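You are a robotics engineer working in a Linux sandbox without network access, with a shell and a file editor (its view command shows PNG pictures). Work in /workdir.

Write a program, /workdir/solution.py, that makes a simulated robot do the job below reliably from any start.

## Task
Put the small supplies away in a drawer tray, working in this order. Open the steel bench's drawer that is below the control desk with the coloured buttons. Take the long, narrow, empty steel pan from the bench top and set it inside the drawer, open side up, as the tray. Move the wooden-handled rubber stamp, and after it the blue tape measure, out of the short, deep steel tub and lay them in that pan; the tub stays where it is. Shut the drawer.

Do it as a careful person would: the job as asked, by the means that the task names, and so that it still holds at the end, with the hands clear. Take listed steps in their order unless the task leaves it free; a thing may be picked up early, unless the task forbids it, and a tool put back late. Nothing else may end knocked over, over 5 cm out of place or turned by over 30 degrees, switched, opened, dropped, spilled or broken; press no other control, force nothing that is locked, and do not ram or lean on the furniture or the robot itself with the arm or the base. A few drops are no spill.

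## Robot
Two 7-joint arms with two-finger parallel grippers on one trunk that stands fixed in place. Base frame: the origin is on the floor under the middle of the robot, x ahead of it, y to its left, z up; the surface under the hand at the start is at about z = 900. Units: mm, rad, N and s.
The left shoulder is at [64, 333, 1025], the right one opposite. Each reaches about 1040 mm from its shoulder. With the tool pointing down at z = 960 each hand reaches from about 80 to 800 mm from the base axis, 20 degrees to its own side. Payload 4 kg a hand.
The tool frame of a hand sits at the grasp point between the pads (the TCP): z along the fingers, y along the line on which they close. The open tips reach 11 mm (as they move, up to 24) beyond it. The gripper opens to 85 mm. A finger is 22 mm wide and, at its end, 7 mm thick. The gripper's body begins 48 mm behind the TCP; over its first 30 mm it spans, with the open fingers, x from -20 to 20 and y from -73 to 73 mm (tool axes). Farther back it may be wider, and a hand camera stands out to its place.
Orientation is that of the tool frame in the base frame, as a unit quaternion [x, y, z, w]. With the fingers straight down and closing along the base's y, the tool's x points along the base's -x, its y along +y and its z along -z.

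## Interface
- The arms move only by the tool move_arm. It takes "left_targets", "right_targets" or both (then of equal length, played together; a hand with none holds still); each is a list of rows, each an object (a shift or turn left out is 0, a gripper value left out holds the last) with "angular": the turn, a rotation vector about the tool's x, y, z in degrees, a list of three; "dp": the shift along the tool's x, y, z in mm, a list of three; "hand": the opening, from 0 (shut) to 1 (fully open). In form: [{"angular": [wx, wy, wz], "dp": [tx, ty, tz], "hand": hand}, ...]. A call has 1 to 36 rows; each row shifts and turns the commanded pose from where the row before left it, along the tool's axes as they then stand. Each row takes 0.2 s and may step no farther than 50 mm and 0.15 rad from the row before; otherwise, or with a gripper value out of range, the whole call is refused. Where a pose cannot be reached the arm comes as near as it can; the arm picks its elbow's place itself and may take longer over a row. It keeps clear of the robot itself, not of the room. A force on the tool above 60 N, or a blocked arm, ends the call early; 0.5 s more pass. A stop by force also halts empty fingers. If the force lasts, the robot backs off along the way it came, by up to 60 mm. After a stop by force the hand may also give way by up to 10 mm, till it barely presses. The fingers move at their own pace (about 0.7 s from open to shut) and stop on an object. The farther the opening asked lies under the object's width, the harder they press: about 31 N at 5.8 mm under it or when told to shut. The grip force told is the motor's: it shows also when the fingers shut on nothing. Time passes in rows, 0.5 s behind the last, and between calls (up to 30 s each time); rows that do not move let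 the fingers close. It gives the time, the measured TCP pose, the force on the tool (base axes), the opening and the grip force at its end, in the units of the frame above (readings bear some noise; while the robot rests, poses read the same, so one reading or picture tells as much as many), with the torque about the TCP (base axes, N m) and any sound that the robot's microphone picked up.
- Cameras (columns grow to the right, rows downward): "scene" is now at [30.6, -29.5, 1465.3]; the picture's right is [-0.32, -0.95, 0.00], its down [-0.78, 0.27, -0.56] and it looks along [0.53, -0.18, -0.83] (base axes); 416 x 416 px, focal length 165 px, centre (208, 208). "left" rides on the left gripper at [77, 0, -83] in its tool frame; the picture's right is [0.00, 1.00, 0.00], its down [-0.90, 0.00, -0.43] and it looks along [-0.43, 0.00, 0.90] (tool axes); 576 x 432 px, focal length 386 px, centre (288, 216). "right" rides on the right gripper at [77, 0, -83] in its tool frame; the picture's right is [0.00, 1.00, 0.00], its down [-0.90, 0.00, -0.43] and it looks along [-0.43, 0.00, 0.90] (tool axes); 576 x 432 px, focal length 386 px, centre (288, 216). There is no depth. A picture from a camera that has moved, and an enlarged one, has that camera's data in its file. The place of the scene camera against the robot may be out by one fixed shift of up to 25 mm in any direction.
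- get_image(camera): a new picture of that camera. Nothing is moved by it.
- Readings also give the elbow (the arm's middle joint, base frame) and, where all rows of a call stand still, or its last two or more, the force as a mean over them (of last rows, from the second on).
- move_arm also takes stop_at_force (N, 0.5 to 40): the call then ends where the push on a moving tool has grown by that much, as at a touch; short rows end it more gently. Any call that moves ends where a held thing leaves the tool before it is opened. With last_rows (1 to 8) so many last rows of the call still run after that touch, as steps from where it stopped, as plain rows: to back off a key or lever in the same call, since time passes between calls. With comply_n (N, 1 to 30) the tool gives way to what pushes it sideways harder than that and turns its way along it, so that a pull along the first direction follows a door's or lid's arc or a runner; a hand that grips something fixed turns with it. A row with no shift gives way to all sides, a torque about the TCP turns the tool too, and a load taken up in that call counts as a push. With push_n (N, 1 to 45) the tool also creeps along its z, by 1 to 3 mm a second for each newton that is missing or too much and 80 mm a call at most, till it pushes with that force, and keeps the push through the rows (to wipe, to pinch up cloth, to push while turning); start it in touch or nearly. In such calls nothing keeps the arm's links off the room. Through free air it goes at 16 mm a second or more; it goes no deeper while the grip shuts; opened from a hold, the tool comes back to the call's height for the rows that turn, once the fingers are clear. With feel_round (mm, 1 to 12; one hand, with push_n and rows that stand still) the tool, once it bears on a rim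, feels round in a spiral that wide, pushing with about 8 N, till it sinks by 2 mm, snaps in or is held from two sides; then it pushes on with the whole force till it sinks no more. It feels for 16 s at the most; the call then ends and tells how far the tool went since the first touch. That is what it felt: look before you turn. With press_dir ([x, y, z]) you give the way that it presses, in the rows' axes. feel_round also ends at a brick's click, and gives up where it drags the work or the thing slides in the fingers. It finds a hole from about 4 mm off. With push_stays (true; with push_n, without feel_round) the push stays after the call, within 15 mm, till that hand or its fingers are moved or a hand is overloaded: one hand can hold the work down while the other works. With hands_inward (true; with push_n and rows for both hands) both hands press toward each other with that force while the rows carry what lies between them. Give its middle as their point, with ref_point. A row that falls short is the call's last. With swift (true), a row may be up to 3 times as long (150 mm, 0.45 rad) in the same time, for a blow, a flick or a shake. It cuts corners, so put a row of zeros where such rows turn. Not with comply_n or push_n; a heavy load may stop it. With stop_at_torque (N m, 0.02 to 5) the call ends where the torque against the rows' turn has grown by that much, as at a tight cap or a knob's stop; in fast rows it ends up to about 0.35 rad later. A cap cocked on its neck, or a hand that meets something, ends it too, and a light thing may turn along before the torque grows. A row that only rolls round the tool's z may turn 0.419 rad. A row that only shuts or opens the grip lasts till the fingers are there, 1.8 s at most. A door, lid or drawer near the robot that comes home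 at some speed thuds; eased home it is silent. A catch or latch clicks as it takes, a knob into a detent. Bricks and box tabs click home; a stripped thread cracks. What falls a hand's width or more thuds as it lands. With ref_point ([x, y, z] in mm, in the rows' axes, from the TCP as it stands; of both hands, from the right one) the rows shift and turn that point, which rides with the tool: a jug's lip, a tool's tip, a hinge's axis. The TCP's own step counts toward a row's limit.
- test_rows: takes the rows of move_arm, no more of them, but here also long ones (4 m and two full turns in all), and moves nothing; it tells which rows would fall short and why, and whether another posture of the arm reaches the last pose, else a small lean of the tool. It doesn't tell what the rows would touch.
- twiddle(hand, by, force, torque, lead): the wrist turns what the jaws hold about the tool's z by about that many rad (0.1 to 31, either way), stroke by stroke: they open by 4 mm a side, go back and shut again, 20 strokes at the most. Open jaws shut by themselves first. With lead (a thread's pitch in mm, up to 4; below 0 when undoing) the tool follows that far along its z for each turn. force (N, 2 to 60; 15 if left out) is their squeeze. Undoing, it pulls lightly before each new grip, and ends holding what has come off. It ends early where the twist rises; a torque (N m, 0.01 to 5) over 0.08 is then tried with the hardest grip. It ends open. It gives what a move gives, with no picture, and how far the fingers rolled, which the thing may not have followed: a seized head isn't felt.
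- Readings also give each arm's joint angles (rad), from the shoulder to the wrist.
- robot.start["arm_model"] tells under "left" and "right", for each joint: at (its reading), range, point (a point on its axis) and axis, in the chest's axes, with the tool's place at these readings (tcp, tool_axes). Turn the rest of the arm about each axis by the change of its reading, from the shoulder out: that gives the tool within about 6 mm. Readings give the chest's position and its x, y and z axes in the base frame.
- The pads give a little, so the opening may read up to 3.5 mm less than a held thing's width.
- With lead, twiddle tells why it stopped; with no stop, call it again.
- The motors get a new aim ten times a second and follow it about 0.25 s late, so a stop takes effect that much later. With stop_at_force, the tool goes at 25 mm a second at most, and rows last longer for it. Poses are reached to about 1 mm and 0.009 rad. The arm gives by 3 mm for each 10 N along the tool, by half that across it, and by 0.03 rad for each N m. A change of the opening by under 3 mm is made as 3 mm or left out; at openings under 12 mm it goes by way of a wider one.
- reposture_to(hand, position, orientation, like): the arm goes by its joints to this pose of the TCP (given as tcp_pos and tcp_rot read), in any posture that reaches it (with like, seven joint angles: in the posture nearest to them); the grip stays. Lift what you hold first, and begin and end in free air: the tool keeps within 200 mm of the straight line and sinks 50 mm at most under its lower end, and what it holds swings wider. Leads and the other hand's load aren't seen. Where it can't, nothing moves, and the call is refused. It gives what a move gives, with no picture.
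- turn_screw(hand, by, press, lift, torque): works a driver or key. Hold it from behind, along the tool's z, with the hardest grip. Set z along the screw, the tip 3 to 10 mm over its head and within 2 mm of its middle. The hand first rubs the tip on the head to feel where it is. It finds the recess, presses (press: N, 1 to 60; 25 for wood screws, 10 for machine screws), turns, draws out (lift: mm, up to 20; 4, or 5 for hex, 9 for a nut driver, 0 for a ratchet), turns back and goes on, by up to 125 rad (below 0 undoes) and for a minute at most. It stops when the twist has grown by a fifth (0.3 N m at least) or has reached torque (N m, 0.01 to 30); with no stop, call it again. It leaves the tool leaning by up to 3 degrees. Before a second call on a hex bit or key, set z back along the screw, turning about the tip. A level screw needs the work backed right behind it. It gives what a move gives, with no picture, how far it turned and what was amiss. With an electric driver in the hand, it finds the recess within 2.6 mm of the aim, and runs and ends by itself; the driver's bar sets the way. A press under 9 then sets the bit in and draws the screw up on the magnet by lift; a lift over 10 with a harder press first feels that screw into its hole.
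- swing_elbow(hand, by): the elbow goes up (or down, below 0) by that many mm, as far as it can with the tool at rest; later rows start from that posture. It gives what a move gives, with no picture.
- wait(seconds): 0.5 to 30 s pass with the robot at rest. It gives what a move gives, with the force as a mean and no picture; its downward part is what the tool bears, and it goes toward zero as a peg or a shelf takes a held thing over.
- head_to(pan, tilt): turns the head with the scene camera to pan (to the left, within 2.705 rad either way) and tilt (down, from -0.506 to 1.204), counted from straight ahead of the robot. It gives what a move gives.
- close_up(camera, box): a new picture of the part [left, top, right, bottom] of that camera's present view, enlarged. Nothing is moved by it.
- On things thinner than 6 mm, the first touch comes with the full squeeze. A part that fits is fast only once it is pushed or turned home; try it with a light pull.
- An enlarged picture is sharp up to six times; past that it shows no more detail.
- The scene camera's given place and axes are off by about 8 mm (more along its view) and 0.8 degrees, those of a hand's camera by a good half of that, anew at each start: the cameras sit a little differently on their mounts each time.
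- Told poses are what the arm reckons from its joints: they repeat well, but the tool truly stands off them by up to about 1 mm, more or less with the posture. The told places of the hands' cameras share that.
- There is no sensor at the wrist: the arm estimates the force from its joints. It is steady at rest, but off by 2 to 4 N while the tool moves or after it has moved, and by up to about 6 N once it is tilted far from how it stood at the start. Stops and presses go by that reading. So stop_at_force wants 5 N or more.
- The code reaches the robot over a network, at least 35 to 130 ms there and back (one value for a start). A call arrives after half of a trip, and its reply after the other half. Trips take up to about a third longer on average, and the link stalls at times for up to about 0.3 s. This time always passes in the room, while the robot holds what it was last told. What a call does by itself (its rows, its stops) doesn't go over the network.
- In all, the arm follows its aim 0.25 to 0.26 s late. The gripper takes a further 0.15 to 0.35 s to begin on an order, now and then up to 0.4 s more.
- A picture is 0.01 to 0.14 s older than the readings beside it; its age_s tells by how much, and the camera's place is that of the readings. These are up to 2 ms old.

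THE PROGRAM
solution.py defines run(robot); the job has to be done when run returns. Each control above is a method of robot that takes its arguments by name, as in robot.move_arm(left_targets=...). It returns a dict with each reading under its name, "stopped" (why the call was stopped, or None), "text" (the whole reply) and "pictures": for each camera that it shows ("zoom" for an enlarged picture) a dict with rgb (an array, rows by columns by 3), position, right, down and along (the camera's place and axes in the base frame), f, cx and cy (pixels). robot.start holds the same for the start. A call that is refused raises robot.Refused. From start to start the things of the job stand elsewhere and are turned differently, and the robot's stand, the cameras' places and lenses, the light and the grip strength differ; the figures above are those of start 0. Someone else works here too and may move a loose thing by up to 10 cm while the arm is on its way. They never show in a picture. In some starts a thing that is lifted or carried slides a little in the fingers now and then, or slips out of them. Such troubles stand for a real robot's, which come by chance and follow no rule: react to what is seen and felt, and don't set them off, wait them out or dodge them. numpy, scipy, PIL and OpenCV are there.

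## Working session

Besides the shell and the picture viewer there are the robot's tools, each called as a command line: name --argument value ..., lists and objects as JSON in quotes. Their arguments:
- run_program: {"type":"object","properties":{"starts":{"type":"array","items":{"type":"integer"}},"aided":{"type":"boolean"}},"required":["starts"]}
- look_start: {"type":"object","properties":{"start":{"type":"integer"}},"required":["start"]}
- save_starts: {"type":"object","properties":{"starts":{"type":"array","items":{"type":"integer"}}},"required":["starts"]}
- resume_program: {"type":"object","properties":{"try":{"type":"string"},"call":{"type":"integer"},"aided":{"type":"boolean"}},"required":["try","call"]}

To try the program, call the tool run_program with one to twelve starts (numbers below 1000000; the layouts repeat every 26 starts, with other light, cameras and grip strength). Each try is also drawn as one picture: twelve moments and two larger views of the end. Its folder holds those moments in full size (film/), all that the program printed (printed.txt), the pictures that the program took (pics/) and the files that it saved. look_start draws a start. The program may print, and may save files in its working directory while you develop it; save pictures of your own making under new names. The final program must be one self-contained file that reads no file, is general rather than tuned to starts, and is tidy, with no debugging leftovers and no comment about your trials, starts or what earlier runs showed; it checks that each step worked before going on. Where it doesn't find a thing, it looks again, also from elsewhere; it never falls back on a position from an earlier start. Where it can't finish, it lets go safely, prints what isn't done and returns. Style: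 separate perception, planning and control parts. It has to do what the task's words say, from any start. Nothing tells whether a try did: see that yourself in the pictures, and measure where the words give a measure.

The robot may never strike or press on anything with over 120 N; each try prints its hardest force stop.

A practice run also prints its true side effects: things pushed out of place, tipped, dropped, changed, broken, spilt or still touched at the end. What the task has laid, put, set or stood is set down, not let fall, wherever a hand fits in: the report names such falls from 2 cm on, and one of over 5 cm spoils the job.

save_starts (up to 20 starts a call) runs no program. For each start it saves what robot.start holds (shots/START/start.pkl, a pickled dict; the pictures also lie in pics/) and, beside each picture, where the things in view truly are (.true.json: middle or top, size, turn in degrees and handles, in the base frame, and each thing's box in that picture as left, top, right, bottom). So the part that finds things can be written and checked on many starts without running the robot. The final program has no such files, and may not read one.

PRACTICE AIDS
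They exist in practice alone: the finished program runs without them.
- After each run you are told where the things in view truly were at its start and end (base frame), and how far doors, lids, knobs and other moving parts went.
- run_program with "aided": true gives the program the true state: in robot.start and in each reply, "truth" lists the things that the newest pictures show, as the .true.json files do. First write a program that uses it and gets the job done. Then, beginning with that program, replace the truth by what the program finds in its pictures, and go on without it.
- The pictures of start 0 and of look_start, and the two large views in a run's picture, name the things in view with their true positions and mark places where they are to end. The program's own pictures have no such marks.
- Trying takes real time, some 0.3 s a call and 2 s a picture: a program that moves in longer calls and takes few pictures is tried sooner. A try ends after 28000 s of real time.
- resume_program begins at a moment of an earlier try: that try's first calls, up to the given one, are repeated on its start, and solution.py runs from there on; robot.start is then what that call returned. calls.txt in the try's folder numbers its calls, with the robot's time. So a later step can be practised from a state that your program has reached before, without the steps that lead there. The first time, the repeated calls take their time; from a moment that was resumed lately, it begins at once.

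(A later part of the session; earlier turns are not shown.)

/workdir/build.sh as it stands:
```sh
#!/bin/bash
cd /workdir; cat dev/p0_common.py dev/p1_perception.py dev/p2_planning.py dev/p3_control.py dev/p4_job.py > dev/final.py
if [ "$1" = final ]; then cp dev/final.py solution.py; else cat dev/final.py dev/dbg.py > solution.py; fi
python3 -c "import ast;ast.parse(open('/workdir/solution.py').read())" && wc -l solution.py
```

```bash
cd /workdir && cat dev/p0_common.py dev/p3_control.py
```

```text
"""Stow the stamp and the tape measure in a steel pan inside the bench's drawer.

Parts: shapes and frames, perception (pictures to poses), planning (poses to arm paths),
control (paths to robot calls) and the job, which strings them together and checks each step.
Lengths are in mm, angles in rad, and a pose is a 4 x 4 matrix in the base frame.
"""
from dataclasses import dataclass, field
from functools import cache, cached_property
from itertools import product

import cv2
import numpy as np
from scipy.ndimage import map_coordinates
from scipy.optimize import least_squares
from scipy.sparse.csgraph import dijkstra
from scipy.spatial.transform import Rotation

# ======================================================================================
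# Shapes and frames
# ======================================================================================

SIDES = ('left', 'right')
X, Y, UP = np.eye(3)

# The bench's frame lies on the floor under the middle of the shut drawer's handle:
# x runs along the bench to the left, y out of it (the way the drawer opens), z up.
BENCH_Z, BENCH_UNDERSIDE, BENCH_EDGE = 900.0, 860.0, -25.0
BENCH_RIGHT_END, BENCH_MIDDLE = -555.0, (-40.0, -170.0, BENCH_Z)
BAR_Z, BAR_THICKNESS = 790.0, 12.0
FRONT_OUTSIDE, FRONT_INSIDE, FRONT_HALF_WIDTH, FRONT_TOP = -43.0, -64.0, 273.0, 856.0
DRAWER_FLOOR, DRAWER_HALF_WIDTH, DRAWER_TRAVEL = 735.0, 235.0, 380.0
DRAWER = 'drawer'

# Bounds (x, x, y, y, z, z) of what stands at the back of the bench, and the rolls of tape in the drawer.
DESK = (-150.0, 370.0, -900.0, -485.0, 900.0, 1100.0)
CASE = (-525.0, -185.0, -750.0, -362.0, 900.0, 1070.0)
CASE_FLAPS = (-560.0, -160.0, -750.0, -320.0, 1070.0, 1225.0)
ROLL_RADIUS, ROLL_CORE, ROLL_HEIGHTS = 57.0, 38.0, (25.0, 48.0)

# The robot's own body: the slab that carries the arms, and the hand camera on its tool.
SLAB = (-90.0, 160.0, -475.0, 475.0, 670.0, 745.0)
CAMERA_PLACE = np.array([77.0, 0.0, -83.0])
CAMERA_AXES = np.array([[0.0, 1.0, 0.0], [-0.90283, 0.0, -0.43], [-0.43, 0.0, 0.90283]])
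WIDEST = 85.0


class Trouble(Exception):
    """A step did not work out."""


@dataclass(frozen=True)
class Vessel:
    """A flanged steel pan; its frame lies under the middle of its floor, x along its length."""
    name: str
    length: float
    width: float
    height: float
    corner: float = 35.0
    flange: float = 14.5
    floor_inset: float = 26.0
    floor_thickness: float = 4.0

    def inset(self, points):
        """How far these points of its frame lie inside the rim's outer edge, seen from above."""
        over = np.abs(points[..., :2]) - [self.length / 2 - self.corner, self.width / 2 - self.corner]
        return self.corner - np.linalg.norm(np.maximum(over, 0), axis=-1) - np.minimum(over.max(axis=-1), 0)

    def bottom(self, frame):
        return to_base(frame, self.ring(self.floor_inset, 0))[:, 2].min()

    def ring(self, inset, z):
        """A closed line round the vessel, that far inside the rim's outer edge."""
        angles = np.radians(np.arange(4)[:, None] * 90 + np.linspace(0, 90, 7))
        hubs = np.array([[1, 1], [-1, 1], [-1, -1], [1, -1]]) * [self.length / 2 - self.corner,
                                                                 self.width / 2 - self.corner]
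        line = hubs[:, None] + (self.corner - inset) * np.stack([np.cos(angles), np.sin(angles)], -1)
        line = line.reshape(-1, 2)
        return np.column_stack([np.vstack([line, line[:1]]), np.full(len(line) + 1, z)])


PAN = Vessel('pan', 265.0, 162.0, 65.0)
TUB = Vessel('tub', 200.0, 176.0, 80.0)


def unit(vector):
    vector = np.asarray(vector, float)
    return vector / np.linalg.norm(vector)


def pose(rot=np.eye(3), place=(0, 0, 0)):
    result = np.eye(4)
    result[:3, :3], result[:3, 3] = rot, place
    return result


def turn(axis, angle):
    return Rotation.from_rotvec(np.asarray(axis, float) * angle).as_matrix()


def headings(count):
    return [turn(UP, 2 * np.pi * i / count) for i in range(count)]


def upright(x, y, z, yaw=0.0):
    return pose(turn(UP, yaw), (x, y, z))


def yaw_of(frame):
    return np.arctan2(frame[1, 0], frame[0, 0])


def tool_axes(pointing, closing):
    """Axes of a tool whose fingers point and close along these directions."""
    pointing = unit(pointing)
    closing = unit(closing - pointing * np.dot(closing, pointing))
    return np.column_stack([np.cross(closing, pointing), closing, pointing])


def shifted(frame, vector):
    return pose(frame[:3, :3], frame[:3, 3] + vector)


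def backed(frame, distance):
    return shifted(frame, -distance * frame[:3, 2])


def to_base(frame, points):
    return np.asarray(points) @ frame[:3, :3].T + frame[:3, 3]


def to_local(frame, points):
    return (np.asarray(points) - frame[:3, 3]) @ frame[:3, :3]


def gap(first, second):
    """Distance and angle between two poses."""
    angle = Rotation.from_matrix(first[:3, :3].T @ second[:3, :3]).magnitude()
    return np.linalg.norm(first[:3, 3] - second[:3, 3]), angle


def between(firsts, seconds, step, angle_step):
    """Poses along straight moves (steps x moves x 4 x 4), without their beginnings."""
    shift = seconds[:, :3, 3] - firsts[:, :3, 3]
    spin = Rotation.from_matrix(firsts[:, :3, :3].transpose(0, 2, 1) @ seconds[:, :3, :3]).as_rotvec()
    count = max(np.linalg.norm(shift, axis=1).max() / step, np.linalg.norm(spin, axis=1).max() / angle_step)
    shares = np.linspace(0, 1, int(count) + 2)[1:, None, None]
    result = np.tile(np.eye(4), (len(shares), len(firsts), 1, 1))
    turns = Rotation.from_rotvec((shares * spin).reshape(-1, 3)).as_matrix()
    result[..., :3, :3] = firsts[:, :3, :3] @ turns.reshape(len(shares), -1, 3, 3)
    result[..., :3, 3] = firsts[:, :3, 3] + shares * shift
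    return result


def resample(line, spacing):
    """Evenly spaced points on a polyline, and its direction at each."""
    line = np.asarray(line, float)
    run = np.concatenate([[0], np.cumsum(np.linalg.norm(np.diff(line, axis=0), axis=1))])
    marks = np.linspace(0, run[-1], max(int(round(run[-1] / spacing)), 1) + 1)
    points = np.column_stack([np.interp(marks, run, column) for column in line.T])
    steps = np.diff(points, axis=0)
    return (points[1:] + points[:-1]) / 2, steps / np.linalg.norm(steps, axis=1, keepdims=True)


def box_corners(x0, x1, y0, y1, z0, z1):
    return np.array(list(product((x0, x1), (y0, y1), (z0, z1))), float)


def fingertip(opening):
    """How far the fingertips reach beyond the TCP at this opening."""
    return 24 - 13 * (opening / WIDEST) ** 2


@dataclass(frozen=True, eq=False)
class Pinch:
    """A way to grip: the best spot, the line of closing, the width there, and how far (x, y, z) the spot may be off."""
    spot: np.ndarray
    closing: np.ndarray
    width: float
    slack: tuple = (0, 0, 0)
    cost: float = 0.0


@dataclass(frozen=True, eq=False)
class Supply:
    """A small thing, made of convex parts; standing, its frame lies under its middle, x along its length.

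    Each part has the main colour (BODY), the second colour (TRIM) or none that can be relied on (LABEL).
    `rests` are the turns in which it can stay on a level surface.
    """
    name: str
    colours: tuple
    parts: tuple
    rests: tuple
    pinches: tuple

    @cached_property
    def corners(self):
        return np.vstack([corners for corners, _ in self.parts])

    def resting(self, rot, x, y, z):
        """Its pose with this turn and its middle over x, y when it bears on the level z."""
        turned = self.corners @ rot.T
        middle = (turned.min(axis=0) + turned.max(axis=0)) / 2
        return pose(rot, (x - middle[0], y - middle[1], z - turned[:, 2].min()))

    def middle(self, frame):
        return to_base(frame, (self.corners.min(axis=0) + self.corners.max(axis=0)) / 2)

    def bottom(self, frame):
        return to_base(frame, self.corners)[:, 2].min()


def lathed(*profile, count=12):
    """Corners of a body turned about z, from (radius, z) pairs."""
    angles = np.linspace(0, 2 * np.pi, count, endpoint=False)
    return np.array([(radius * np.cos(a), radius * np.sin(a), z) for radius, z in profile for a in angles])


def tape_disc(radius, y0, y1):
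    return lathed((radius, y0), (radius, y1))[:, [0, 2, 1]] + 33 * UP


BODY, TRIM, LABEL = 1, 2, 3
STAMP = Supply('stamp', ('wood',), (
    (box_corners(-31, 31, -15.5, 15.5, 0, 19), BODY), (lathed((8.5, 19), (6.5, 34)), BODY),
    (lathed((6.5, 34), (11, 50), (15.3, 60), (15.8, 65), (13, 71), (5, 77)), BODY),
    (box_corners(-26, 26, 15.4, 15.6, 0, 14), LABEL), (box_corners(-26, 26, -15.6, -15.4, 0, 14), LABEL)),
    (np.eye(3), turn(X, np.pi / 2), turn(X, -np.pi / 2), turn(Y, 1.87), turn(Y, -1.87)),
    (*(Pinch(64 * UP, turn(UP, heading) @ turn(Y, lean) @ X, 31.0, cost=1.5 * abs(lean))
       for heading, lean in product(np.arange(6) * np.pi / 6, (0, -0.25, 0.25, -0.45, 0.45))),
     Pinch(10 * UP, X, 62.0, (0, 10, 5)), Pinch(10 * UP, Y, 32.0, (20, 0, 5))))
TAPE = Supply('tape measure', ('dark', 'blue'), (
    (np.vstack([tape_disc(33, -14, 14), box_corners(-35, 34, -14, 14, 0, 24)]), BODY),
    (tape_disc(26.5, 14, 16.3), TRIM), (tape_disc(26.5, -16.3, -14), TRIM),
    (tape_disc(21, 16.3, 16.5), LABEL), (tape_disc(21, -16.5, -16.3), LABEL),
    (box_corners(-8.5, 8.5, -7, 7, 32, 35) @ turn(Y, 0.72).T + 33 * UP, TRIM)),
    (np.eye(3), turn(X, np.pi / 2), turn(X, -np.pi / 2)),
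    (Pinch(35 * UP, Y, 32.5, (18, 0, 25)),
     *(Pinch(33 * UP, turn(Y, angle + off) @ X, width + 20 * abs(off), (11, 24, 12), 2.5 + 4 * abs(off))
       for (angle, width), off in product(((0, 70.0), (np.pi / 2, 66.0)), (0, -0.25, 0.25)))))


# ======================================================================================
# Control
# ======================================================================================

class Arms:
    """The robot's calls and readings in terms of tool poses, postures and pictures."""

    def __init__(self, robot, kinematics):
        self.robot, self.kinematics, self.state = robot, kinematics, dict(robot.start)
        self.aims = {side: self.tool(side) for side in SIDES}
        self.mounts = {side: find_mount([robot.start['pictures'][side]], self.width(side)) for side in SIDES}

    def call(self, name, **arguments):
        try:
            reply = getattr(self.robot, name)(**arguments)
        except self.robot.Refused as refusal:
            raise Trouble(f'the robot refused {name}: {refusal}') from refusal
        self.state.update(reply)
        return reply

    def tool(self, side):
        return pose(Rotation.from_quat(self.state[f'{side}_tcp_rot']).as_matrix(), self.state[f'{side}_tcp_pos'])

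    def width(self, side):
        return self.state[f'{side}_gripper_width']

    def force(self, side):
        return np.array(self.state[f'{side}_force'], float)

    def postures(self):
        return {side: np.array(self.state[f'{side}_joint angles'], float) for side in SIDES}

    def away_from(self, side, posture):
        return self.kinematics[side].apart(self.postures()[side], posture)

    def rows(self, side, targets, step):
        """Rows that lead from the hand's last aim through the targets in straight moves, and the poses they reach."""
        poses = [self.aims[side]]
        for target in targets:
            poses += list(between(poses[-1][None], target[None], step, min(step / 250, 0.14))[:, 0])
        changes = np.linalg.inv(poses[:-1]) @ poses[1:]
        turns = np.degrees(Rotation.from_matrix(changes[:, :3, :3]).as_rotvec())
        rows = [{'dp': change[:3, 3].tolist(), 'angular': angles.tolist()} for change, angles in zip(changes, turns)]
        return rows, poses[1:]

    def can_reach(self, side, targets):
        rows = self.rows(side, targets, 1000)[0]
        if len(rows) > 36:
            return self.can_reach(side, targets[:-1])
        return not any('fall short' in key for key in self.robot.test_rows(**{f'{side}_targets': rows}))

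    def move(self, side, *targets, step=30, **guards):
        """Moves the hand through the targets, `step` mm a row; tells whether it got there without a stop."""
        rows, poses = self.rows(side, targets, step)
        for first in range(0, len(rows), 36):
            reply = self.call('move_arm', **{f'{side}_targets': rows[first:first + 36]}, **guards)
            stopped = reply['stopped'] or any('out of reach' in key for key in reply)
            self.aims[side] = self.tool(side) if stopped or 'comply_n' in guards else poses[first:first + 36][-1]
            if stopped:
                return False
        return True

    def grip(self, side, opening):
        """Sets the fingers and gives the opening that they come to."""
        if opening == 0 or abs(opening - self.width(side)) > 2:
            if self.call('move_arm', **{f'{side}_targets': [{'hand': opening / WIDEST}]})['stopped']:
                self.aims[side] = self.tool(side)
        return self.width(side)

    def travel(self, side, route):
        """Takes the arm through these postures in short straight joint moves; tells whether it kept to them."""
        for first, last in zip(route, route[1:]):
            for posture in np.linspace(first, last, int(np.abs(last - first).max() / 0.7) + 2)[1:]:
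                tool = self.kinematics[side].forward(posture)[0][0]
                reply = self.call('reposture_to', hand=side, position=tool[:3, 3].tolist(), like=posture.tolist(),
                                  orientation=Rotation.from_matrix(tool[:3, :3]).as_quat().tolist())
                strayed = reply['stopped'] or self.away_from(side, posture) > 80
                self.aims[side] = self.tool(side) if strayed else tool
                if reply['stopped']:
                    raise Trouble(f'the {side} arm was stopped on its way')
                if strayed:
                    return False
        return True

    def hand_picture(self, side):
        shot = self.call('get_image', camera=side)['pictures'][side]
        told = np.column_stack([shot['right'], shot['down'], shot['along']])
        tool = pose(Rotation.from_matrix(told @ CAMERA_AXES).as_matrix(), self.tool(side)[:3, 3])
        place, axes = self.mounts[side]
        return Picture(shot, to_base(tool, place), axes @ tool[:3, :3].T, tool, self.width(side))

    def head_picture(self, direction=None):
        """A picture from the head, turned to (pan, tilt) first if these are given."""
        if direction is not None:
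            self.call('head_to', pan=float(direction[0]), tilt=float(np.clip(direction[1], -0.5, 1.2)))
        return Picture(self.call('get_image', camera='scene')['pictures']['scene'])

    def head_close_up(self, view, pixel, size):
        corner = np.clip(np.asarray(pixel) - size / 2, 0, view.size - size).astype(int)
        box = [*corner.tolist(), *(corner + size).tolist()]
        return Picture(self.call('close_up', camera='scene', box=box)['pictures']['zoom'])
```

```bash
cd /workdir && sed -n 1,330p dev/p2_planning.py
```

```text
# ======================================================================================
# Planning
# ======================================================================================

FAR = 60.0              # clearances beyond this do not matter
SLIDE = 26.0            # a carried supply should be able to slide this far before the fingertips lose it
LINK_RADIUS = 48.0
SHOULDER, ELBOW, WRIST, FLANGE = 1, 3, 5, 6
WRIST_BEHIND_TCP = 309.5
PARKED = np.array([-1.22, -0.15, 0.0, 1.5, 0.0, 1.79, 0.0])
TILTS = np.unique(np.outer((-1, 1), (0, 0.18, 0.33, 0.45, 0.53, 0.6, 0.68, 0.76)))
OTHER = {'left': 'right', 'right': 'left'}


# ---- What stands in the way: each solid is a function that gives the distance of points from it

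def block(frame, *bounds):
    low, high = np.reshape(bounds, (3, 2)).T

    def distance(points):
        over = np.abs(to_local(frame, points) - (low + high) / 2) - (high - low) / 2
        return np.linalg.norm(np.maximum(over, 0), axis=-1) + np.minimum(over.max(axis=-1), 0)
    return distance


def from_segment(points, first, last):
    share = ((points - first) * (last - first)).sum(axis=-1) / np.square(last - first).sum(axis=-1)
    return np.linalg.norm(points - first - np.clip(share, 0, 1)[..., None] * (last - first), axis=-1)


def rod(first, last, radius):
    return lambda points: from_segment(points, np.asarray(first, float), np.asarray(last, float)) - radius


def shell(vessel, frame):
    profile = np.array([(1, vessel.height - 3), (vessel.flange - 1, vessel.height - 1),
                        (vessel.floor_inset, 3), (150, 3)])

    def distance(points):
        local = to_local(frame, points)
        section = np.stack([vessel.inset(local), local[..., 2]], -1)
        return np.min([from_segment(section, a, b) for a, b in zip(profile, profile[1:])], axis=0) - 1
    return distance


def solid(thing, frame):
    if isinstance(thing, Vessel):
        return shell(thing, frame)
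    parts = [block(frame, *np.column_stack([corners.min(axis=0), corners.max(axis=0)]).ravel())
             for corners, kind in thing.parts if kind != LABEL]
    return lambda points: np.min([part(points) for part in parts], axis=0)


def is_low(frame):
    """Whether a thing in this pose is down in the drawer rather than on the bench."""
    return frame[2, 3] < BENCH_UNDERSIDE


@dataclass
class Scene:
    """What is known of the room: the bench's frame, how far the drawer is out, and where the things are."""
    bench: np.ndarray = None
    opening: float = 0.0
    places: dict = field(default_factory=dict)
    rolls: list = field(default_factory=list)

    def drawer(self, opening=None):
        """The drawer's frame; it is the bench's frame when the drawer is shut."""
        return self.bench @ pose(place=(self.opening if opening is None else opening) * Y)

    def slide_to(self, opening):
        """Notes how far the drawer is out now; what lies in it goes along."""
        shift, self.opening = (opening - self.opening) * self.bench[:3, 1], opening
        self.places.update({thing: shifted(frame, shift) for thing, frame in self.places.items() if is_low(frame)})

    def note(self, thing, frame):
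        """Notes where a thing is now; what lies in the pan goes along with it."""
        for supply in self.in_pan() if thing is PAN else ():
            self.places[supply] = shifted(self.places[supply], (frame - self.places[PAN])[:3, 3])
        self.places[thing] = frame

    def widest_opening(self):
        """How far the drawer can come out before its runners end or its front nears the robot."""
        slab, front = block(np.eye(4), *SLAB), np.linspace(-1, 1, 60)[:, None] * FRONT_HALF_WIDTH * X
        front = front + [0, FRONT_OUTSIDE, SLAB[5] - 10]
        free = [d for d in np.arange(0, DRAWER_TRAVEL - 45) if slab(to_base(self.drawer(d), front)).min() > 7]
        return float(np.argmax(np.diff([*free, np.inf]) > 1)) if free else 0.0

    def supports(self, centre, reach):
        """A grid of spots round the centre where a small thing could rest: in a vessel, the drawer or on the bench."""
        marks = np.arange(-reach, reach + 1, 6.0)
        spots = np.array([(centre[0] + x, centre[1] + y, 0) for x, y in product(marks, marks)])
        x, y, _ = to_local(self.bench, spots).T
        in_drawer = (np.abs(x) < DRAWER_HALF_WIDTH) & (y > BENCH_EDGE - 70) & (y < self.opening + FRONT_INSIDE)
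        for a, b, _ in self.rolls:
            in_drawer &= np.hypot(x - a, y - self.opening - b) > ROLL_RADIUS
        on_bench = (y < BENCH_EDGE) & (y > DESK[3])
        spots = np.vstack([spots[on_bench] + BENCH_Z * UP, spots[in_drawer] + DRAWER_FLOOR * UP])
        for vessel in {PAN, TUB} & set(self.places):
            local = to_local(self.places[vessel], spots)
            spots[(vessel.inset(local) > vessel.floor_inset) & (np.abs(local[:, 2]) < 10), 2] += vessel.floor_thickness
        return spots

    def in_pan(self):
        """The supplies that lie in the pan."""
        corners = {supply: to_local(self.places[PAN], to_base(self.places[supply], supply.corners))
                   for supply in (STAMP, TAPE) if supply in self.places}
        return [supply for supply, local in corners.items()
                if PAN.inset(local.mean(axis=0)) > PAN.floor_inset and -10 < local[:, 2].min() < 25]

    def bench_top(self):
        return block(self.bench, BENCH_RIGHT_END, 2000, -1500, BENCH_EDGE, BENCH_UNDERSIDE, BENCH_Z)

    def furniture(self):
        if self.bench is None:
            return [lambda points: np.minimum(points[..., 2] - 1060, 800 - np.linalg.norm(points[..., :2], axis=-1))]
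        return [self.bench_top(), block(self.bench, *DESK), block(self.bench, *CASE), block(self.bench, *CASE_FLAPS),
                block(self.bench, 330, 2000, -1500, BENCH_EDGE - 20, BENCH_Z, BENCH_Z + 90)]

    def drawer_solids(self):
        if self.bench is None:
            return []
        frame, half = self.drawer(), DRAWER_HALF_WIDTH
        bends = (-90, FRONT_OUTSIDE), (-90, 0), (90, 0), (90, FRONT_OUTSIDE)
        handle = to_base(frame, [(x, y, BAR_Z) for x, y in bends])
        return [block(frame, -FRONT_HALF_WIDTH, FRONT_HALF_WIDTH, FRONT_INSIDE, FRONT_OUTSIDE, 715, FRONT_TOP),
                block(frame, -half, half, -560, FRONT_INSIDE, 715, DRAWER_FLOOR),
                block(frame, half, half + 15, -560, FRONT_INSIDE, 715, FRONT_TOP),
                block(frame, -half - 15, -half, -560, FRONT_INSIDE, 715, FRONT_TOP),
                *(rod(first, last, BAR_THICKNESS / 2) for first, last in zip(handle, handle[1:])),
                *(block(frame, x - ROLL_RADIUS, x + ROLL_RADIUS, y - ROLL_RADIUS, y + ROLL_RADIUS, 715, top)
                  for x, y, top in self.rolls)]

    def solids(self, without=None):
        """All that is in the way, but for one thing or, given DRAWER, the drawer with what is in it."""
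        things = [solid(thing, frame) for thing, frame in self.places.items()
                  if thing is not without and not (without is DRAWER and is_low(frame))]
        return self.furniture() + things + ([] if without is DRAWER else self.drawer_solids())

    def solids_on_routes(self):
        """The same with a layer on the bench as high as its loose things, wherever they may be by now."""
        if self.bench is None:
            return self.solids()
        return self.solids() + [block(self.bench, BENCH_RIGHT_END, 2000, -1500, BENCH_EDGE - 30, BENCH_Z, BENCH_Z + 82)]


def clearance(solids, points, radii):
    """The least gap between each set of balls (... x balls x 3) and the solids."""
    return np.minimum(np.min([(distance(points) - radii).min(axis=-1) for distance in solids], axis=0), FAR)


def tightness(gaps):
    """What it costs to pass something this closely."""
    return 0.3 * np.maximum(9 - gaps, 0)


@cache
def hand_balls(opening, spacing):
    """Balls (x, y, z, radius) in the tool frame that cover the hand; those of the fingers are points on their skin."""
    half, tip = opening / 2, fingertip(opening)
    skin = [(half, tip - 30), (half, tip), (half + 7, tip), (half + 12, tip - 6), (half + 12, tip - 35),
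            (half + 31, tip - 41), (half + 35, tip - 49), (62 + 7 * opening / WIDEST, -76)]
    marks = np.vstack([resample(skin, spacing)[0], skin[1:]])
    balls = [(across * (11 if z > tip - 37 else 14), way * y, z, 0)
             for (y, z), across, way in product(marks, (-1, 0, 1) if spacing < 10 else (-1, 1), (-1, 1))]
    balls += [(0, y, -72, 24) for y in (-44, -22, 0, 22, 44)] + [(0, 0, z, 42) for z in (-110, -135, -160)]
    balls += [(83, y, -99, 21) for y in (-11, 11)] + [(55, 0, -105, 18), (-40, 0, -92, 17), (-40, 0, -110, 17)]
    return np.array(balls + [(62, y, -142, 27) for y in (-25, 0, 25)], float)


def load_balls(thing, hold):
    """Balls that cover a held thing (hold is its pose in the tool frame); a flange cannot pass between them."""
    if isinstance(thing, Vessel):
        wall = np.linspace((thing.flange, thing.height - 7, 5), (thing.floor_inset - 3, 14, 5), 6)
        rings = [(resample(thing.ring(inset, z), 22)[0], radius) for inset, z, radius in ((0, thing.height, 0), *wall)]
    else:
        rings = [(thing.corners[::2], 0)]
    return np.vstack([np.insert(to_base(hold, points), 3, radius, axis=1) for points, radius in rings])


def placed(balls, tools):
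    """The balls' middles for each of these tool poses."""
    return balls[..., :3] @ np.swapaxes(tools[..., :3, :3], -1, -2) + tools[..., None, :3, 3]


# ---- The arms

class Kinematics:
    """Forward and inverse kinematics of one arm, for many postures at once."""

    def __init__(self, start, side):
        model = start['arm_model'][side]
        chest, axes = np.array(start['chest position']), np.array(start['chest axes'])
        self.at = np.array(model['at'])
        self.low, self.high = np.array(model['range']).T
        self.points = chest + np.array(model['point']) @ axes
        self.axes = np.array([unit(axis) for axis in np.array(model['axis']) @ axes])
        self.tool = pose(Rotation.from_matrix((np.array(model['tool_axes']) @ axes).T).as_matrix(),
                         chest + np.array(model['tcp']) @ axes)
        self.skews = np.array([np.cross(np.eye(3), axis) for axis in self.axes])

    def forward(self, postures):
        """Tool poses, joint points and joint axes of these postures."""
        angles = np.atleast_2d(postures) - self.at
        frames = np.tile(np.eye(4), (len(angles), 1, 1))
        points, axes = np.empty((2, len(angles), 7, 3))
        for joint, skew in enumerate(self.skews):
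            rot, angle = frames[:, :3, :3], angles[:, joint, None, None]
            points[:, joint], axes[:, joint] = rot @ self.points[joint] + frames[:, :3, 3], rot @ self.axes[joint]
            frames[:, :3, :3] = rot @ (np.eye(3) + np.sin(angle) * skew + (1 - np.cos(angle)) * (skew @ skew))
            frames[:, :3, 3] = points[:, joint] - frames[:, :3, :3] @ self.points[joint]
        return frames @ self.tool, points, axes

    def solve(self, postures, tools, rounds, margin):
        """Damped least squares from these postures to these tool poses; also tells which of them arrived."""
        low, high = self.low + margin, self.high - margin
        for step in range(rounds + 1):
            now, points, axes = self.forward(postures)
            spin = Rotation.from_matrix(tools[..., :3, :3] @ now[:, :3, :3].transpose(0, 2, 1)).as_rotvec()
            error = np.hstack([(tools[..., :3, 3] - now[:, :3, 3]) / 300, spin])
            size = np.linalg.norm(error, axis=1)
            if step == rounds or size.max() < 1e-3:
                return postures, size < 4e-3
            slopes = np.concatenate([np.cross(axes, now[:, None, :3, 3] - points) / 300, axes], axis=2)
            for _ in range(2):
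                gram = slopes.transpose(0, 2, 1) @ slopes + (1e-4 + 0.05 * size[:, None, None] ** 2) * np.eye(6)
                change = (slopes @ np.linalg.solve(gram, error[..., None]))[..., 0]
                stuck = ((postures <= low) & (change < 0)) | ((postures >= high) & (change > 0))
                if not stuck.any():
                    break
                slopes = slopes * ~stuck[..., None]
            change *= np.minimum(1, 0.5 / np.maximum(np.abs(change).max(axis=1, keepdims=True), 1e-9))
            postures = np.clip(postures + change, low, high)

    def leeway(self, postures):
        return np.minimum(postures - self.low, self.high - postures).min(axis=-1)

    def apart(self, first, second):
        """How far any joint or corner of the hand lies between two postures."""
        tools, joints, _ = self.forward(np.array([first, second]))
        points = np.hstack([joints, placed(100 * np.eye(3), tools)])
        return np.linalg.norm(points[0] - points[1], axis=1).max()

    def stretch(self, tools):
        """Distance from the shoulder to the wrist for these tool poses."""
        return np.linalg.norm(tools[..., :3, 3] - WRIST_BEHIND_TCP * tools[..., :3, 2] - self.points[SHOULDER], axis=-1)

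    def clearance(self, postures, solids, balls):
        """The least gap of the links and of these balls on the tool from the solids and from the upper arm."""
        tools, joints, _ = self.forward(postures)
        links = [np.linspace(joints[:, a], joints[:, b], count, axis=1)[:, skip:]
                 for a, b, count, skip in ((SHOULDER, ELBOW, 7, 3), (ELBOW, WRIST, 6, 1), (WRIST, FLANGE, 4, 1))]
        least = clearance(solids, np.hstack(links), LINK_RADIUS)
        upper_arm = rod(joints[:, None, SHOULDER], joints[:, None, ELBOW], LINK_RADIUS)
        return np.minimum(least, clearance([*solids, upper_arm], placed(balls, tools), balls[..., 3]))


@dataclass
class Hold:
    """A tool pose in a thing's frame, with the opening to come with and the width that is gripped."""
    tool: np.ndarray
    opening: float
    width: float
    cost: float


@dataclass
class Stroke:
    """Tool poses to pass through in straight moves. The hand holds something from `grip` to `release`."""
    poses: list
    cost: float
    opening: float = WIDEST
    width: float = 0.0
    grip: int = 0
    release: int = 0
    hold: np.ndarray = None
    load: np.ndarray = None

    @property
    def parting(self):
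        """The opening with which the hand lets go."""
        return min(self.width + 20, self.opening)


@dataclass
class Plan:
    side: str
    stroke: Stroke
    posture: np.ndarray
    cost: float


class Planner:
    """Picks the arm, the posture and the stroke for a step, and finds routes between postures."""
    LEAST_GAP = 1.5

    def __init__(self, start, scene):
        self.arms = {side: Kinematics(start, side) for side in SIDES}
        self.scene = scene
        self.random = np.random.default_rng(0)

    def body(self, side, other_posture=PARKED):
        """The robot's own solids as one arm meets them."""
        tools, joints, _ = self.arms[OTHER[side]].forward(other_posture)
        chain = [joints[0, SHOULDER], joints[0, ELBOW], joints[0, WRIST], tools[0, :3, 3]]
        return [block(np.eye(4), *SLAB), rod((0, 0, 700), (0, 0, 1400), 35), rod((0, 0, 1420), (10, 0, 1480), 75),
                *(rod(arm.points[SHOULDER] - 300 * UP, arm.points[SHOULDER], 52) for arm in self.arms.values()),
                *(rod(first, last, radius) for first, last, radius in zip(chain, chain[1:], (55, 55, 75)))]

    def strain(self, side, tools):
        """What it costs an arm to be stretched or folded as far as these runs of tool poses need."""
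        stretch = self.arms[side].stretch(tools)
        least, most = stretch.min(axis=-1), stretch.max(axis=-1)
        cost = 0.03 * (np.maximum(most - 690, 0) + np.maximum(340 - least, 0))
        return np.where((least > 262) & (most < 729), cost, np.inf)

    def hold_costs(self, holds, thing, frame, level):
        """What each hold costs on a thing in this pose: the hand needs room, and an arm has to lift it to the level."""
        frames = np.array([frame, lifted(thing, frame, level)])
        runs = frames @ np.array([hold.tool for hold in holds])[:, None]
        costs = [hold.cost for hold in holds] + np.min([self.strain(side, runs) for side in SIDES], axis=0)
        costs[np.argsort(costs)[3000:]] = np.inf
        solids = self.scene.solids(thing if isinstance(thing, Supply) else None)
        solids = [distance for distance in solids if distance(frame[:3, 3] + 100 * UP) < 260]
        openings = np.array([hold.opening for hold in holds])
        for opening, (back, spacing) in product(set(openings), ((0, 100), (0, 6), (15, 6), (35, 6))):
            chosen, balls = np.isfinite(costs) & (openings == opening), hand_balls(opening, spacing)
            if chosen.any():
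```

```bash
cd /workdir && sed -n 330,665p dev/p2_planning.py
```

```text
            if chosen.any():
                gaps = clearance(solids, placed(balls - [0, 0, back, 0], runs[chosen, 0]), balls[:, 3])
                costs[chosen] += np.where(gaps < self.LEAST_GAP, np.inf, (back == 0) * tightness(gaps) / 2)
        return costs

    def carries(self, thing, holds, goals, levels, postures):
        """Plans that take a thing, by one of the best of these holds, to one of the goals."""
        start = self.scene.places[thing]
        costs = self.hold_costs(holds, thing, start, levels[0][0])
        holds = [holds[i] for i in np.argsort(costs)[:100] if np.isfinite(costs[i])]
        return self.plans(carry_strokes(thing, start, holds, goals, levels), postures, thing)

    def hand_gap(self, stroke, handled, step):
        """The least gap that the hand and its load keep along a stroke, tried at steps of this length."""
        poses, around, others = np.array(stroke.poses), self.scene.solids(), self.scene.solids(handled)
        slab = [block(np.eye(4), *SLAB)]

        def least(first, last, solids, balls):
            legs = (between(poses[i:i + 1], poses[i + 1:i + 2], step, step / 150)[:, 0] for i in range(first, last))
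            tools = np.vstack([poses[first:first + 1], *legs])
            return clearance(solids + slab, placed(balls, tools), balls[:, 3]).min()

        empty = hand_balls(stroke.opening, 6)
        if stroke.release == 0:
            return least(0, len(poses) - 1, around, empty)
        gaps = [least(0, stroke.grip, others if isinstance(handled, Supply) else around, empty) if stroke.grip else FAR,
                least(stroke.release, len(poses) - 1, others, hand_balls(stroke.parting, 6))]
        if min(gaps) >= self.LEAST_GAP:
            gaps.append(least(stroke.grip, stroke.release, others, hand_balls(stroke.width, 12)))
            if stroke.load is not None:
                gaps += [least(stroke.grip, stroke.grip + 1, [self.scene.bench_top()], stroke.load),
                         least(stroke.grip + 1, stroke.release, others, stroke.load)]
        return min(gaps)

    def follow(self, side, strokes, seeds):
        """Runs the arm through each stroke from its seed posture: the first postures, and what each costs."""
        arm, poses = self.arms[side], np.array([stroke.poses for stroke in strokes])
        solids = self.scene.furniture() + self.body(side)
        firsts, fine = arm.solve(seeds, poses[:, 0], 30, 0.1)
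        costs, alive = np.full(len(seeds), np.inf), np.nonzero(fine)[0]
        now, leeway, gaps = firsts[alive], arm.leeway(firsts), np.full(len(seeds), FAR)
        balls = hand_balls(WIDEST, 100)[-14:]
        for leg in range(poses.shape[1]):
            for tools in between(poses[:, max(leg - 1, 0)], poses[:, leg], 45, 0.16):
                if len(alive) == 0:
                    return firsts, costs
                before = now
                now, fine = arm.solve(now, tools[alive], 5, 0.02)
                leeway[alive] = np.minimum(leeway[alive], arm.leeway(now))
                gaps[alive] = np.minimum(gaps[alive], arm.clearance(now, solids, balls) + 10)
                fine &= (gaps[alive] > 12) & (leeway[alive] > 0.05) & (np.abs(now - before).max(axis=1) < 0.6)
                now, alive = now[fine], alive[fine]
        costs[alive] = 8 * np.maximum(0.35 - leeway[alive], 0) + 0.03 * np.maximum(45 - gaps[alive], 0)
        return firsts, costs

    def plans(self, strokes, postures, handled=None):
        """Ways to make one of the strokes, cheapest first."""
        queue = []
        for side in SIDES if strokes else ():
            strains = self.strain(side, np.array([stroke.poses for stroke in strokes]))
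            change = 0.12 * np.abs(postures[OTHER[side]] - PARKED).sum()
            queue += [(stroke.cost + strain + change, side, stroke)
                      for stroke, strain in zip(strokes, strains) if np.isfinite(strain)]
        queue.sort(key=lambda item: item[0])
        found, gaps, batches = [], {}, 0
        while queue and not (found and (batches >= 3 or min(plan.cost for plan in found) < queue[0][0] + 0.6)):
            batch = []
            while queue and len(batch) < 20:
                cost, side, stroke = queue.pop(0)
                if id(stroke) not in gaps:
                    rough = self.hand_gap(stroke, handled, 1000)
                    gaps[id(stroke)] = rough if rough < self.LEAST_GAP else self.hand_gap(stroke, handled, 12)
                if gaps[id(stroke)] >= self.LEAST_GAP:
                    batch.append((cost + tightness(gaps[id(stroke)]), side, stroke))
            for side in SIDES:
                found += self.postured([item for item in batch if item[1] == side], postures[side])
            batches += bool(found)
        return sorted(found, key=lambda plan: plan.cost)

    def postured(self, items, posture):
        """The best posture in which to begin each of these strokes of one arm."""
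        if not items:
            return []
        side, count = items[0][1], 14
        seeds = self.random.uniform([-3, -1.2, -3, 0.4, -3, -2, -3], [3, 1.2, 3, 2.2, 3, 2, 3], (len(items), count, 7))
        seeds[:, 1:count // 2] = 0.6 * posture + 0.4 * seeds[:, 1:count // 2]
        seeds[:, 0] = posture
        strokes = [stroke for _, _, stroke in items for _ in range(count)]
        firsts, costs = self.follow(side, strokes, seeds.reshape(-1, 7))
        costs = (costs + 0.12 * np.abs(firsts - posture).sum(axis=1)).reshape(-1, count)
        return [Plan(side, stroke, firsts[i * count + costs[i].argmin()], cost + costs[i].min())
                for i, (cost, _, stroke) in enumerate(items) if np.isfinite(costs[i].min())]

    def route(self, side, postures, goal, balls):
        """Postures that lead to the goal in straight joint moves, clear of everything; None if none are found."""
        arm, start = self.arms[side], postures[side]
        solids = self.scene.solids_on_routes() + self.body(side, postures[OTHER[side]])
        ends = np.array([start, goal])
        end_tools, end_gaps = arm.forward(ends)[0], np.minimum(arm.clearance(ends, solids, balls), 12) - 2

        def free(path):
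            away = np.linalg.norm(arm.forward(path)[0][:, None, :3, 3] - end_tools[:, :3, 3], axis=-1)
            return arm.clearance(path, solids, balls) >= np.minimum((end_gaps + 0.2 * away).min(axis=1), 35)

        raised = [arm.solve(ends, np.array([shifted(tool, rise * UP) for tool in end_tools]), 12, 0.05)[0]
                  for rise in (70, 160)]
        mixes = np.linspace(start, goal, 160) + self.random.normal(size=(160, 7)) * np.tile([[0.25], [0.6]], (80, 1))
        nodes = np.clip(np.vstack([*raised, PARKED, mixes]), arm.low + 0.05, arm.high - 0.05)
        nodes = np.vstack([ends, nodes[free(nodes)]])
        lengths, passed = np.linalg.norm(nodes[:, None] - nodes, axis=-1) ** 1.1 + 0.5, set()
        for _ in range(150):
            before, path = dijkstra(lengths, indices=1, return_predecessors=True)[1], [0]
            while path[-1] > 1 or len(path) == 1:
                path.append(before[path[-1]])
            if path[-1] < 0:
                break
            for a, b in set(zip(path, path[1:])) - passed:
                if not free(np.linspace(nodes[a], nodes[b], int(np.abs(nodes[a] - nodes[b]).max() / 0.05) + 2)).all():
                    lengths[a, b] = lengths[b, a] = np.inf
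                    break
                passed.add((a, b))
            else:
                return nodes[path]
        return None


# ---- Strokes

def look_strokes(spot, distance, spread, apart_from, slant):
    """Poses in which a hand's camera looks down on a spot at about this slant (a turn), away from earlier views."""
    strokes = []
    for lean, around in [(0, np.eye(3)), *product((0.22 * spread, 0.44 * spread), headings(8))]:
        along = slant @ around @ turn(Y, lean) @ -UP
        for heading, nearer in product(headings(8), (1.0, 0.8)):
            place = spot - nearer * distance * along
            if all(np.linalg.norm(place - other) > 0.3 * distance for other in apart_from):
                rot = tool_axes(along, heading @ Y) @ CAMERA_AXES
                strokes.append(Stroke([pose(rot, place - rot @ CAMERA_PLACE)], 4 * lean + 5 * (1 - nearer)))
    return strokes


def slide_strokes(scene, target):
    """Takes the drawer's handle from above and in front, and slides the drawer to the target or part of the way."""
    strokes, drawer, whole = [], scene.drawer(), target - scene.opening
    for short, tilt, swivel, offset, flip in product((0, 25, 60, abs(whole) / 2), (0.35, 0.55, 0.72, 0.9, 1.1),
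                                                     (0, -0.35, 0.35), (0, -40, 40), (1, -1)):
        if short and short > abs(whole) - 20:
            continue
        closing = turn(X, -tilt) @ Y
        pointing = turn(closing, swivel) @ turn(X, -tilt) @ -UP
        grasp = drawer @ pose(tool_axes(pointing, flip * closing), np.array([offset, 0, BAR_Z]) - 4 * pointing)
        end = shifted(grasp, (whole - np.sign(whole) * short) * drawer[:3, 1])
        cost = 1.5 * abs(tilt - 0.6) + 1.5 * abs(swivel) + abs(offset) / 100 + short / (14 if target else 6)
        strokes.append(Stroke([backed(grasp, 65), grasp, end, backed(end, 65)], cost, 34.0, BAR_THICKNESS, 1, 2))
    return strokes


def pan_holds():
    """Holds astride the pan's wall and leaning with it, so that the pan hangs level."""
    holds, slope = [], turn(Y, 0.32)
    swivels = 0, -0.25, 0.25, -0.45, 0.45, -0.6, 0.6, -0.75, 0.75, -0.95, 0.95
    for quarter, swivel, flip in product(range(4), swivels, (1, -1)):
        depth = 30 if abs(swivel) < 0.5 else 30 - 36 * (abs(swivel) - 0.45)
        rim = np.array([(PAN.width if quarter % 2 else PAN.length) / 2 - 7, 0, PAN.height])
        tool = pose(tool_axes(slope @ turn(X, swivel) @ -UP, flip * slope @ X), rim + depth * slope @ -UP)
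        cost = 2 * abs(swivel) + 0.2 * (30 - depth) + 0.5 * (quarter % 2)
        holds += [Hold(upright(0, 0, 0, quarter * np.pi / 2) @ tool, opening, 13.0, cost + (50 - opening) / 10)
                  for opening in (50.0, 34.0)]
    return holds


def supply_holds(supply, frame, slide):
    """Holds on a supply from above; those that are central, upright and deep enough to bear this slide cost least."""
    holds, up = [], frame[2, :3]
    for pinch in supply.pinches:
        if abs(pinch.closing @ up) > 0.5 or ((supply.corners - pinch.spot) @ up).max() > 40:
            continue
        above = unit(up - pinch.closing * (pinch.closing @ up))
        aside = np.cross(above, pinch.closing)
        shares = [(0, 0), (0.5, 0), (1, 0), (0.4, 0.4), (0.4, -0.4), (0.7, 0.7), (0.7, -0.7)]
        offsets = np.unique((shares @ np.array([above, aside]) * pinch.slack).round(), axis=0)
        tip, highest = fingertip(pinch.width), np.abs(above) @ pinch.slack
        for tilt, flip in product(TILTS, (1, -1)):
            axes = tool_axes(turn(pinch.closing, tilt) @ -above, flip * pinch.closing)
            for offset, back, play in product(offsets, (-0.35, 0, 0.35, 0.7), (16, 8)):
                place = pinch.spot + offset - back * tip * axes[:, 2]
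                depth = highest - offset @ above + (1 - back) * tip * np.cos(tilt)
                cost = (pinch.cost + 1.5 * abs(tilt) + 0.8 * (axes[:, 0] @ up < -0.1) + 0.08 * abs(offset @ aside)
                        + 2.5 * back ** 2 + 0.08 * (16 - play) + 0.3 * max(slide - depth, 0))
                holds.append(Hold(pose(axes, place), min(pinch.width + play, WIDEST), pinch.width, cost))
    return holds


def lifted(thing, frame, level):
    """A thing's pose with its bottom raised to a level; a supply that is far out leans in, which spares reach."""
    rise = max(level - thing.bottom(frame), 2)
    lean = np.clip(np.linalg.norm(frame[:2, 3]) - 650, 0, 220) * rise / 80000 if isinstance(thing, Supply) else 0
    leaning = pose(turn(unit(np.cross(frame[:3, 3], UP)), lean) @ frame[:3, :3], frame[:3, 3])
    return shifted(leaning, (thing.bottom(frame) + rise - thing.bottom(leaning)) * UP)


def carried(thing, start, goal, level, spin):
    """Poses of a thing that is lifted to a level, carried and turned by `spin` about the vertical, and lowered."""
    path = [pose(turn(UP, (share - 1) * spin) @ goal[:3, :3], (1 - share) * start[:3, 3] + share * goal[:3, 3])
            for share in (1 / 3, 2 / 3, 1)]
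    return np.array([start, *(lifted(thing, frame, level) for frame in (start, *path)), goal])


def spin_between(start, goal):
    """The turn about the vertical that brings one pose nearest to another."""
    change = goal[:3, :3] @ start[:3, :3].T
    return np.arctan2(change[1, 0] - change[0, 1], change[0, 0] + change[1, 1])


def carry_strokes(thing, start, holds, goals, levels):
    """Strokes that take a thing from the start and set it down at one of the goals."""
    strokes = []
    paths = [(carried(thing, start, goal, level, spin), goal_cost + level_cost + 0.35 * abs(spin))
             for (goal, goal_cost), (level, level_cost) in product(goals, levels)
             for spin in spin_between(start, goal) + np.array([0, 2, -2]) * np.pi if abs(spin) < 3.7]
    for hold in holds:
        in_hand = np.linalg.inv(hold.tool)
        load = load_balls(thing, in_hand)
        load = load[to_base(start @ hold.tool, load[:, :3])[:, 2] > thing.bottom(start) + 10]
        for path, cost in paths:
            poses = list(path @ hold.tool)
            away = [backed(poses[-1], 45), shifted(backed(poses[-1], 45), 50 * UP)]
            lead = [shifted(backed(poses[0], 55), 40 * UP), backed(poses[0], 55)]
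            strokes.append(Stroke(lead + poses + away, hold.cost + cost, hold.opening, hold.width, len(lead),
                                  len(lead) + len(poses) - 1, in_hand, load))
    return strokes


def pan_goals(scene):
    """Poses of the pan on the drawer's floor, lengthwise along the front and in the longest free stretch."""
    spare, goals = scene.opening + FRONT_INSIDE - BENCH_EDGE - PAN.width, []
    for behind_front, depth_cost in {min(spare / 2, 30): 0, max(spare - 18, spare / 2): 0.6}.items():
        y = FRONT_INSIDE - behind_front - PAN.width / 2
        taken = sorted([(-DRAWER_HALF_WIDTH,) * 2, (DRAWER_HALF_WIDTH,) * 2,
                        *((a - ROLL_RADIUS, a + ROLL_RADIUS) for a, b, _ in scene.rolls
                          if abs(b - y) < PAN.width / 2 + ROLL_RADIUS + 10)])
        first, last = max(((a[1], b[0]) for a, b in zip(taken, taken[1:])), key=lambda span: span[1] - span[0])
        slack = max(last - first - PAN.length, 0) / 2
        for share, yaw in product((0, -0.45, 0.45), (0, np.pi)):
            x = (first + last) / 2 + share * slack
            goals.append((scene.drawer() @ upright(x, y, DRAWER_FLOOR, yaw), depth_cost + abs(share)))
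    return goals


def awkwardness(scene, frame):
    """How badly the pan stands on the bench for being taken to the drawer."""
    return 1.5 * abs(frame[:3, 0] @ scene.bench[:3, 1]) + abs(np.linalg.norm(frame[:2, 3]) - 640) / 80


def handier_pan_places(scene):
    """Poses of the pan on the bench, with room round them, in which it stands better than now."""
    start, rim, solids, places = scene.places[PAN], resample(PAN.ring(0, PAN.height), 20)[0], scene.solids(PAN), []
    yaws = yaw_of(start) - yaw_of(scene.bench), *np.arange(12) * np.pi / 6
    for x, y, yaw in product(range(-330, 1, 55), (-120, -165, -210), yaws):
        frame = scene.bench @ upright(x, y, BENCH_Z, yaw)
        on_bench = to_local(scene.bench, to_base(frame, rim))[:, 1].max() < BENCH_EDGE
        better = awkwardness(scene, frame) < awkwardness(scene, start) - 0.3
        if on_bench and better and clearance(solids, to_base(frame, rim), 0) > 35:
            places.append((frame, 2 * awkwardness(scene, frame)))
    return sorted(places, key=lambda place: place[1])[:60]


def supply_poses(supply, frame, vessel_frame, spots):
    """Poses of a supply at these spots of a vessel's floor, turned every way, on the side that it has downward now."""
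    rest = turn(UP, yaw_of(vessel_frame)) @ max(supply.rests, key=lambda rest: rest[2] @ frame[2, :3])
    return [supply.resting(heading @ rest, *to_base(vessel_frame, (x, y, PAN.floor_thickness)))
            for (x, y), heading in product(spots, headings(8))]


def spots_in_pan(scene):
    """Two spots of the pan's floor for the supplies; they lie toward the front if the bench overhangs the pan."""
    pan = scene.places[PAN]
    out = to_local(scene.bench, pan[:3, 3])[1] - BENCH_EDGE
    aside = np.clip(65 - out, 0, 28) * np.sign(pan[:3, 1] @ scene.bench[:3, 1])
    return (-52, aside), (52, aside)


def pan_plans(planner, postures):
    """Plans that take the pan into the drawer or, where that is hard, to a handier place on the bench."""
    holds, levels = pan_holds(), [(BENCH_Z + 35, 0), (BENCH_Z + TUB.height + 18, 1.2)]
    direct = planner.carries(PAN, holds, pan_goals(planner.scene), levels, postures)
    if direct and direct[0].cost < 7:
        return direct
    return planner.carries(PAN, holds, handier_pan_places(planner.scene), levels, postures) or direct


def supply_plans(planner, postures, supply):
    """Plans that take a supply into the pan or, where the tub's wall bars a firm hold, shift it to the tub's middle."""
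    start, tub = planner.scene.places[supply], planner.scene.places[TUB]
    holds = supply_holds(supply, start, SLIDE)
    level = DRAWER_FLOOR + PAN.height + 20 if is_low(start) else BENCH_Z + TUB.height + 10
    goals = supply_poses(supply, start, planner.scene.places[PAN], spots_in_pan(planner.scene))
    goals = [(goal, 0.6 * (i % 2)) for i, goal in enumerate(goals)]
    direct = planner.carries(supply, holds, goals, [(level, 0.7), (level + 18, 0)], postures)
    if direct and direct[0].cost < 5.5 or TUB.inset(to_local(tub, supply.middle(start))) < 0 or is_low(start):
        return direct
    worst = planner.hold_costs(holds, supply, start, level).min() - 1
    goals = [(goal, 2 * cost) for goal in supply_poses(supply, start, tub, ((0, 0), (15, -15)))
             if (cost := planner.hold_costs(holds, supply, goal, level).min()) < worst]
    light_holds = supply_holds(supply, start, SLIDE / 3)
    return planner.carries(supply, light_holds, goals, [(supply.bottom(start), 0)], postures) or direct


def roomier_places(planner, supply):
    """Level shifts that bring a supply to where a hold fits it, with what each costs, best first."""
    scene, start, found = planner.scene, planner.scene.places[supply], []
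    holds, corners = supply_holds(supply, start, SLIDE / 3), to_base(start, supply.corners)
    corners[:, 2] = np.maximum(corners[:, 2], supply.bottom(start) + 12)
    to_middle = to_base(scene.places[TUB], list(product((-12, 0, 12), (-12, 0, 12), [0]))) - supply.middle(start)
    around = [length * heading @ scene.bench[:3, 0] for heading, length in product(headings(8), (35, 70, 120))]
    for shift in (*to_middle * [1, 1, 0], *around):
        gaps = clearance(scene.solids(supply), corners + np.linspace(0, shift, 16)[:, None], 0)
        supported = is_low(start) or to_local(scene.bench, corners + shift)[:, 1].max() < BENCH_EDGE
        if 8 < np.linalg.norm(shift) < 130 and supported and gaps.min() > min(gaps[0], 3) - 1:
            cost = planner.hold_costs(holds, supply, shifted(start, shift), supply.bottom(start) + 90).min()
            found += [(shift, cost + np.linalg.norm(shift) / 50)] if np.isfinite(cost) else []
    return sorted(found, key=lambda item: item[1])[:5]


def drag_plans(planner, postures, supply):
    """Plans that put the shut fingertips on top of a hemmed-in supply and draw it to a roomier place."""
    body, strokes = to_base(planner.scene.places[supply], supply.parts[0][0]), []
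    top = np.append((body.min(axis=0) + body.max(axis=0))[:2] / 2, body[:, 2].max())
    leans = [(0, np.eye(3)), *product((0.25, 0.5, 0.7), headings(8))]
    for (shift, cost), (lean, around), heading, ahead in product(roomier_places(planner, supply), leans, headings(8),
                                                                 (5, 16)):
        axes = around @ turn(Y, lean) @ tool_axes(-UP, heading @ Y)
        touch = backed(pose(axes, top + ahead * unit(shift) + 7 * np.sin(lean) * UP), fingertip(0))
        poses = [backed(touch, 90), shifted(touch, 12 * UP), touch, shifted(touch, shift)]
        strokes.append(Stroke(poses + [backed(poses[-1], 90)], cost + 3 * lean + ahead / 10, 0.0, 0.0, 2, 3))
    return planner.plans(strokes, postures, supply)
```

```bash
cd /workdir && ls runs/036_start7825/pics | grep png | tr '\n' ' '; ./build.sh; sed -n '/^def find_supply/,$p' dev/p1_perception.py | head -5; grep -n '^def \|^class ' dev/p1_perception.py
```

```text
000_left.png 000_right.png 000_scene.png 001_scene.png 002_zoom.png 016_scene.png 017_zoom.png 022_right.png 025_right.png 048_right.png 052_right.png 056_right.png 061_right.png 063_right.png 081_right.png 083_right.png 086_right.png 093_right.png 096_right.png 104_right.png 112_right.png 115_right.png 117_right.png 119_right.png 125_right.png 127_right.png 141_right.png 143_right.png 145_right.png 150_right.png 152_right.png 160_right.png 167_right.png 169_right.png 194_right.png 1975 solution.py
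def find_supply(pictures, supply, spots):
    """The best pose of a supply over these spots; it may lean where two or more pictures show that it does."""
    @cache
    def patches_round(cell):
        return [Patch(picture, supply, 30 * (cell + UP)) for picture in pictures]
12:class Picture:
99:def ramp(excess, width):
103:def finger_parts(opening):
118:def find_mount(shots, opening):
162:def blobs(picture, colour, smallest, largest):
174:def find_desk(picture):
196:class Sighting:
201:def harmonics(directions):
207:def splat(cells, features, size):
219:def edge_map(pictures, centre, z, half, cell):
233:def search_outline(pictures, outline, guess, reach, yaws, cell, allowed=None):
262:def find_outline(pictures, outline, guess, reach, swing, allowed=None):
270:def rim_outline(vessel):
274:def follow_vessel(pictures, vessel, frame):
280:def handle_outline():
286:def bench_outline():
290:def roll_outline(height):
296:class Patch:
344:def likeness(patches, frame):
349:def climb(score, start, steps, halvings):
364:def rough_poses(pictures, supply, spots):
391:def settle(patches, supply, rot, spot, steps, halvings):
400:def find_supply(pictures, supply, spots):
421:def follow_supply(pictures, supply, frame):
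429:def loosen(patches, supply, frame):
```

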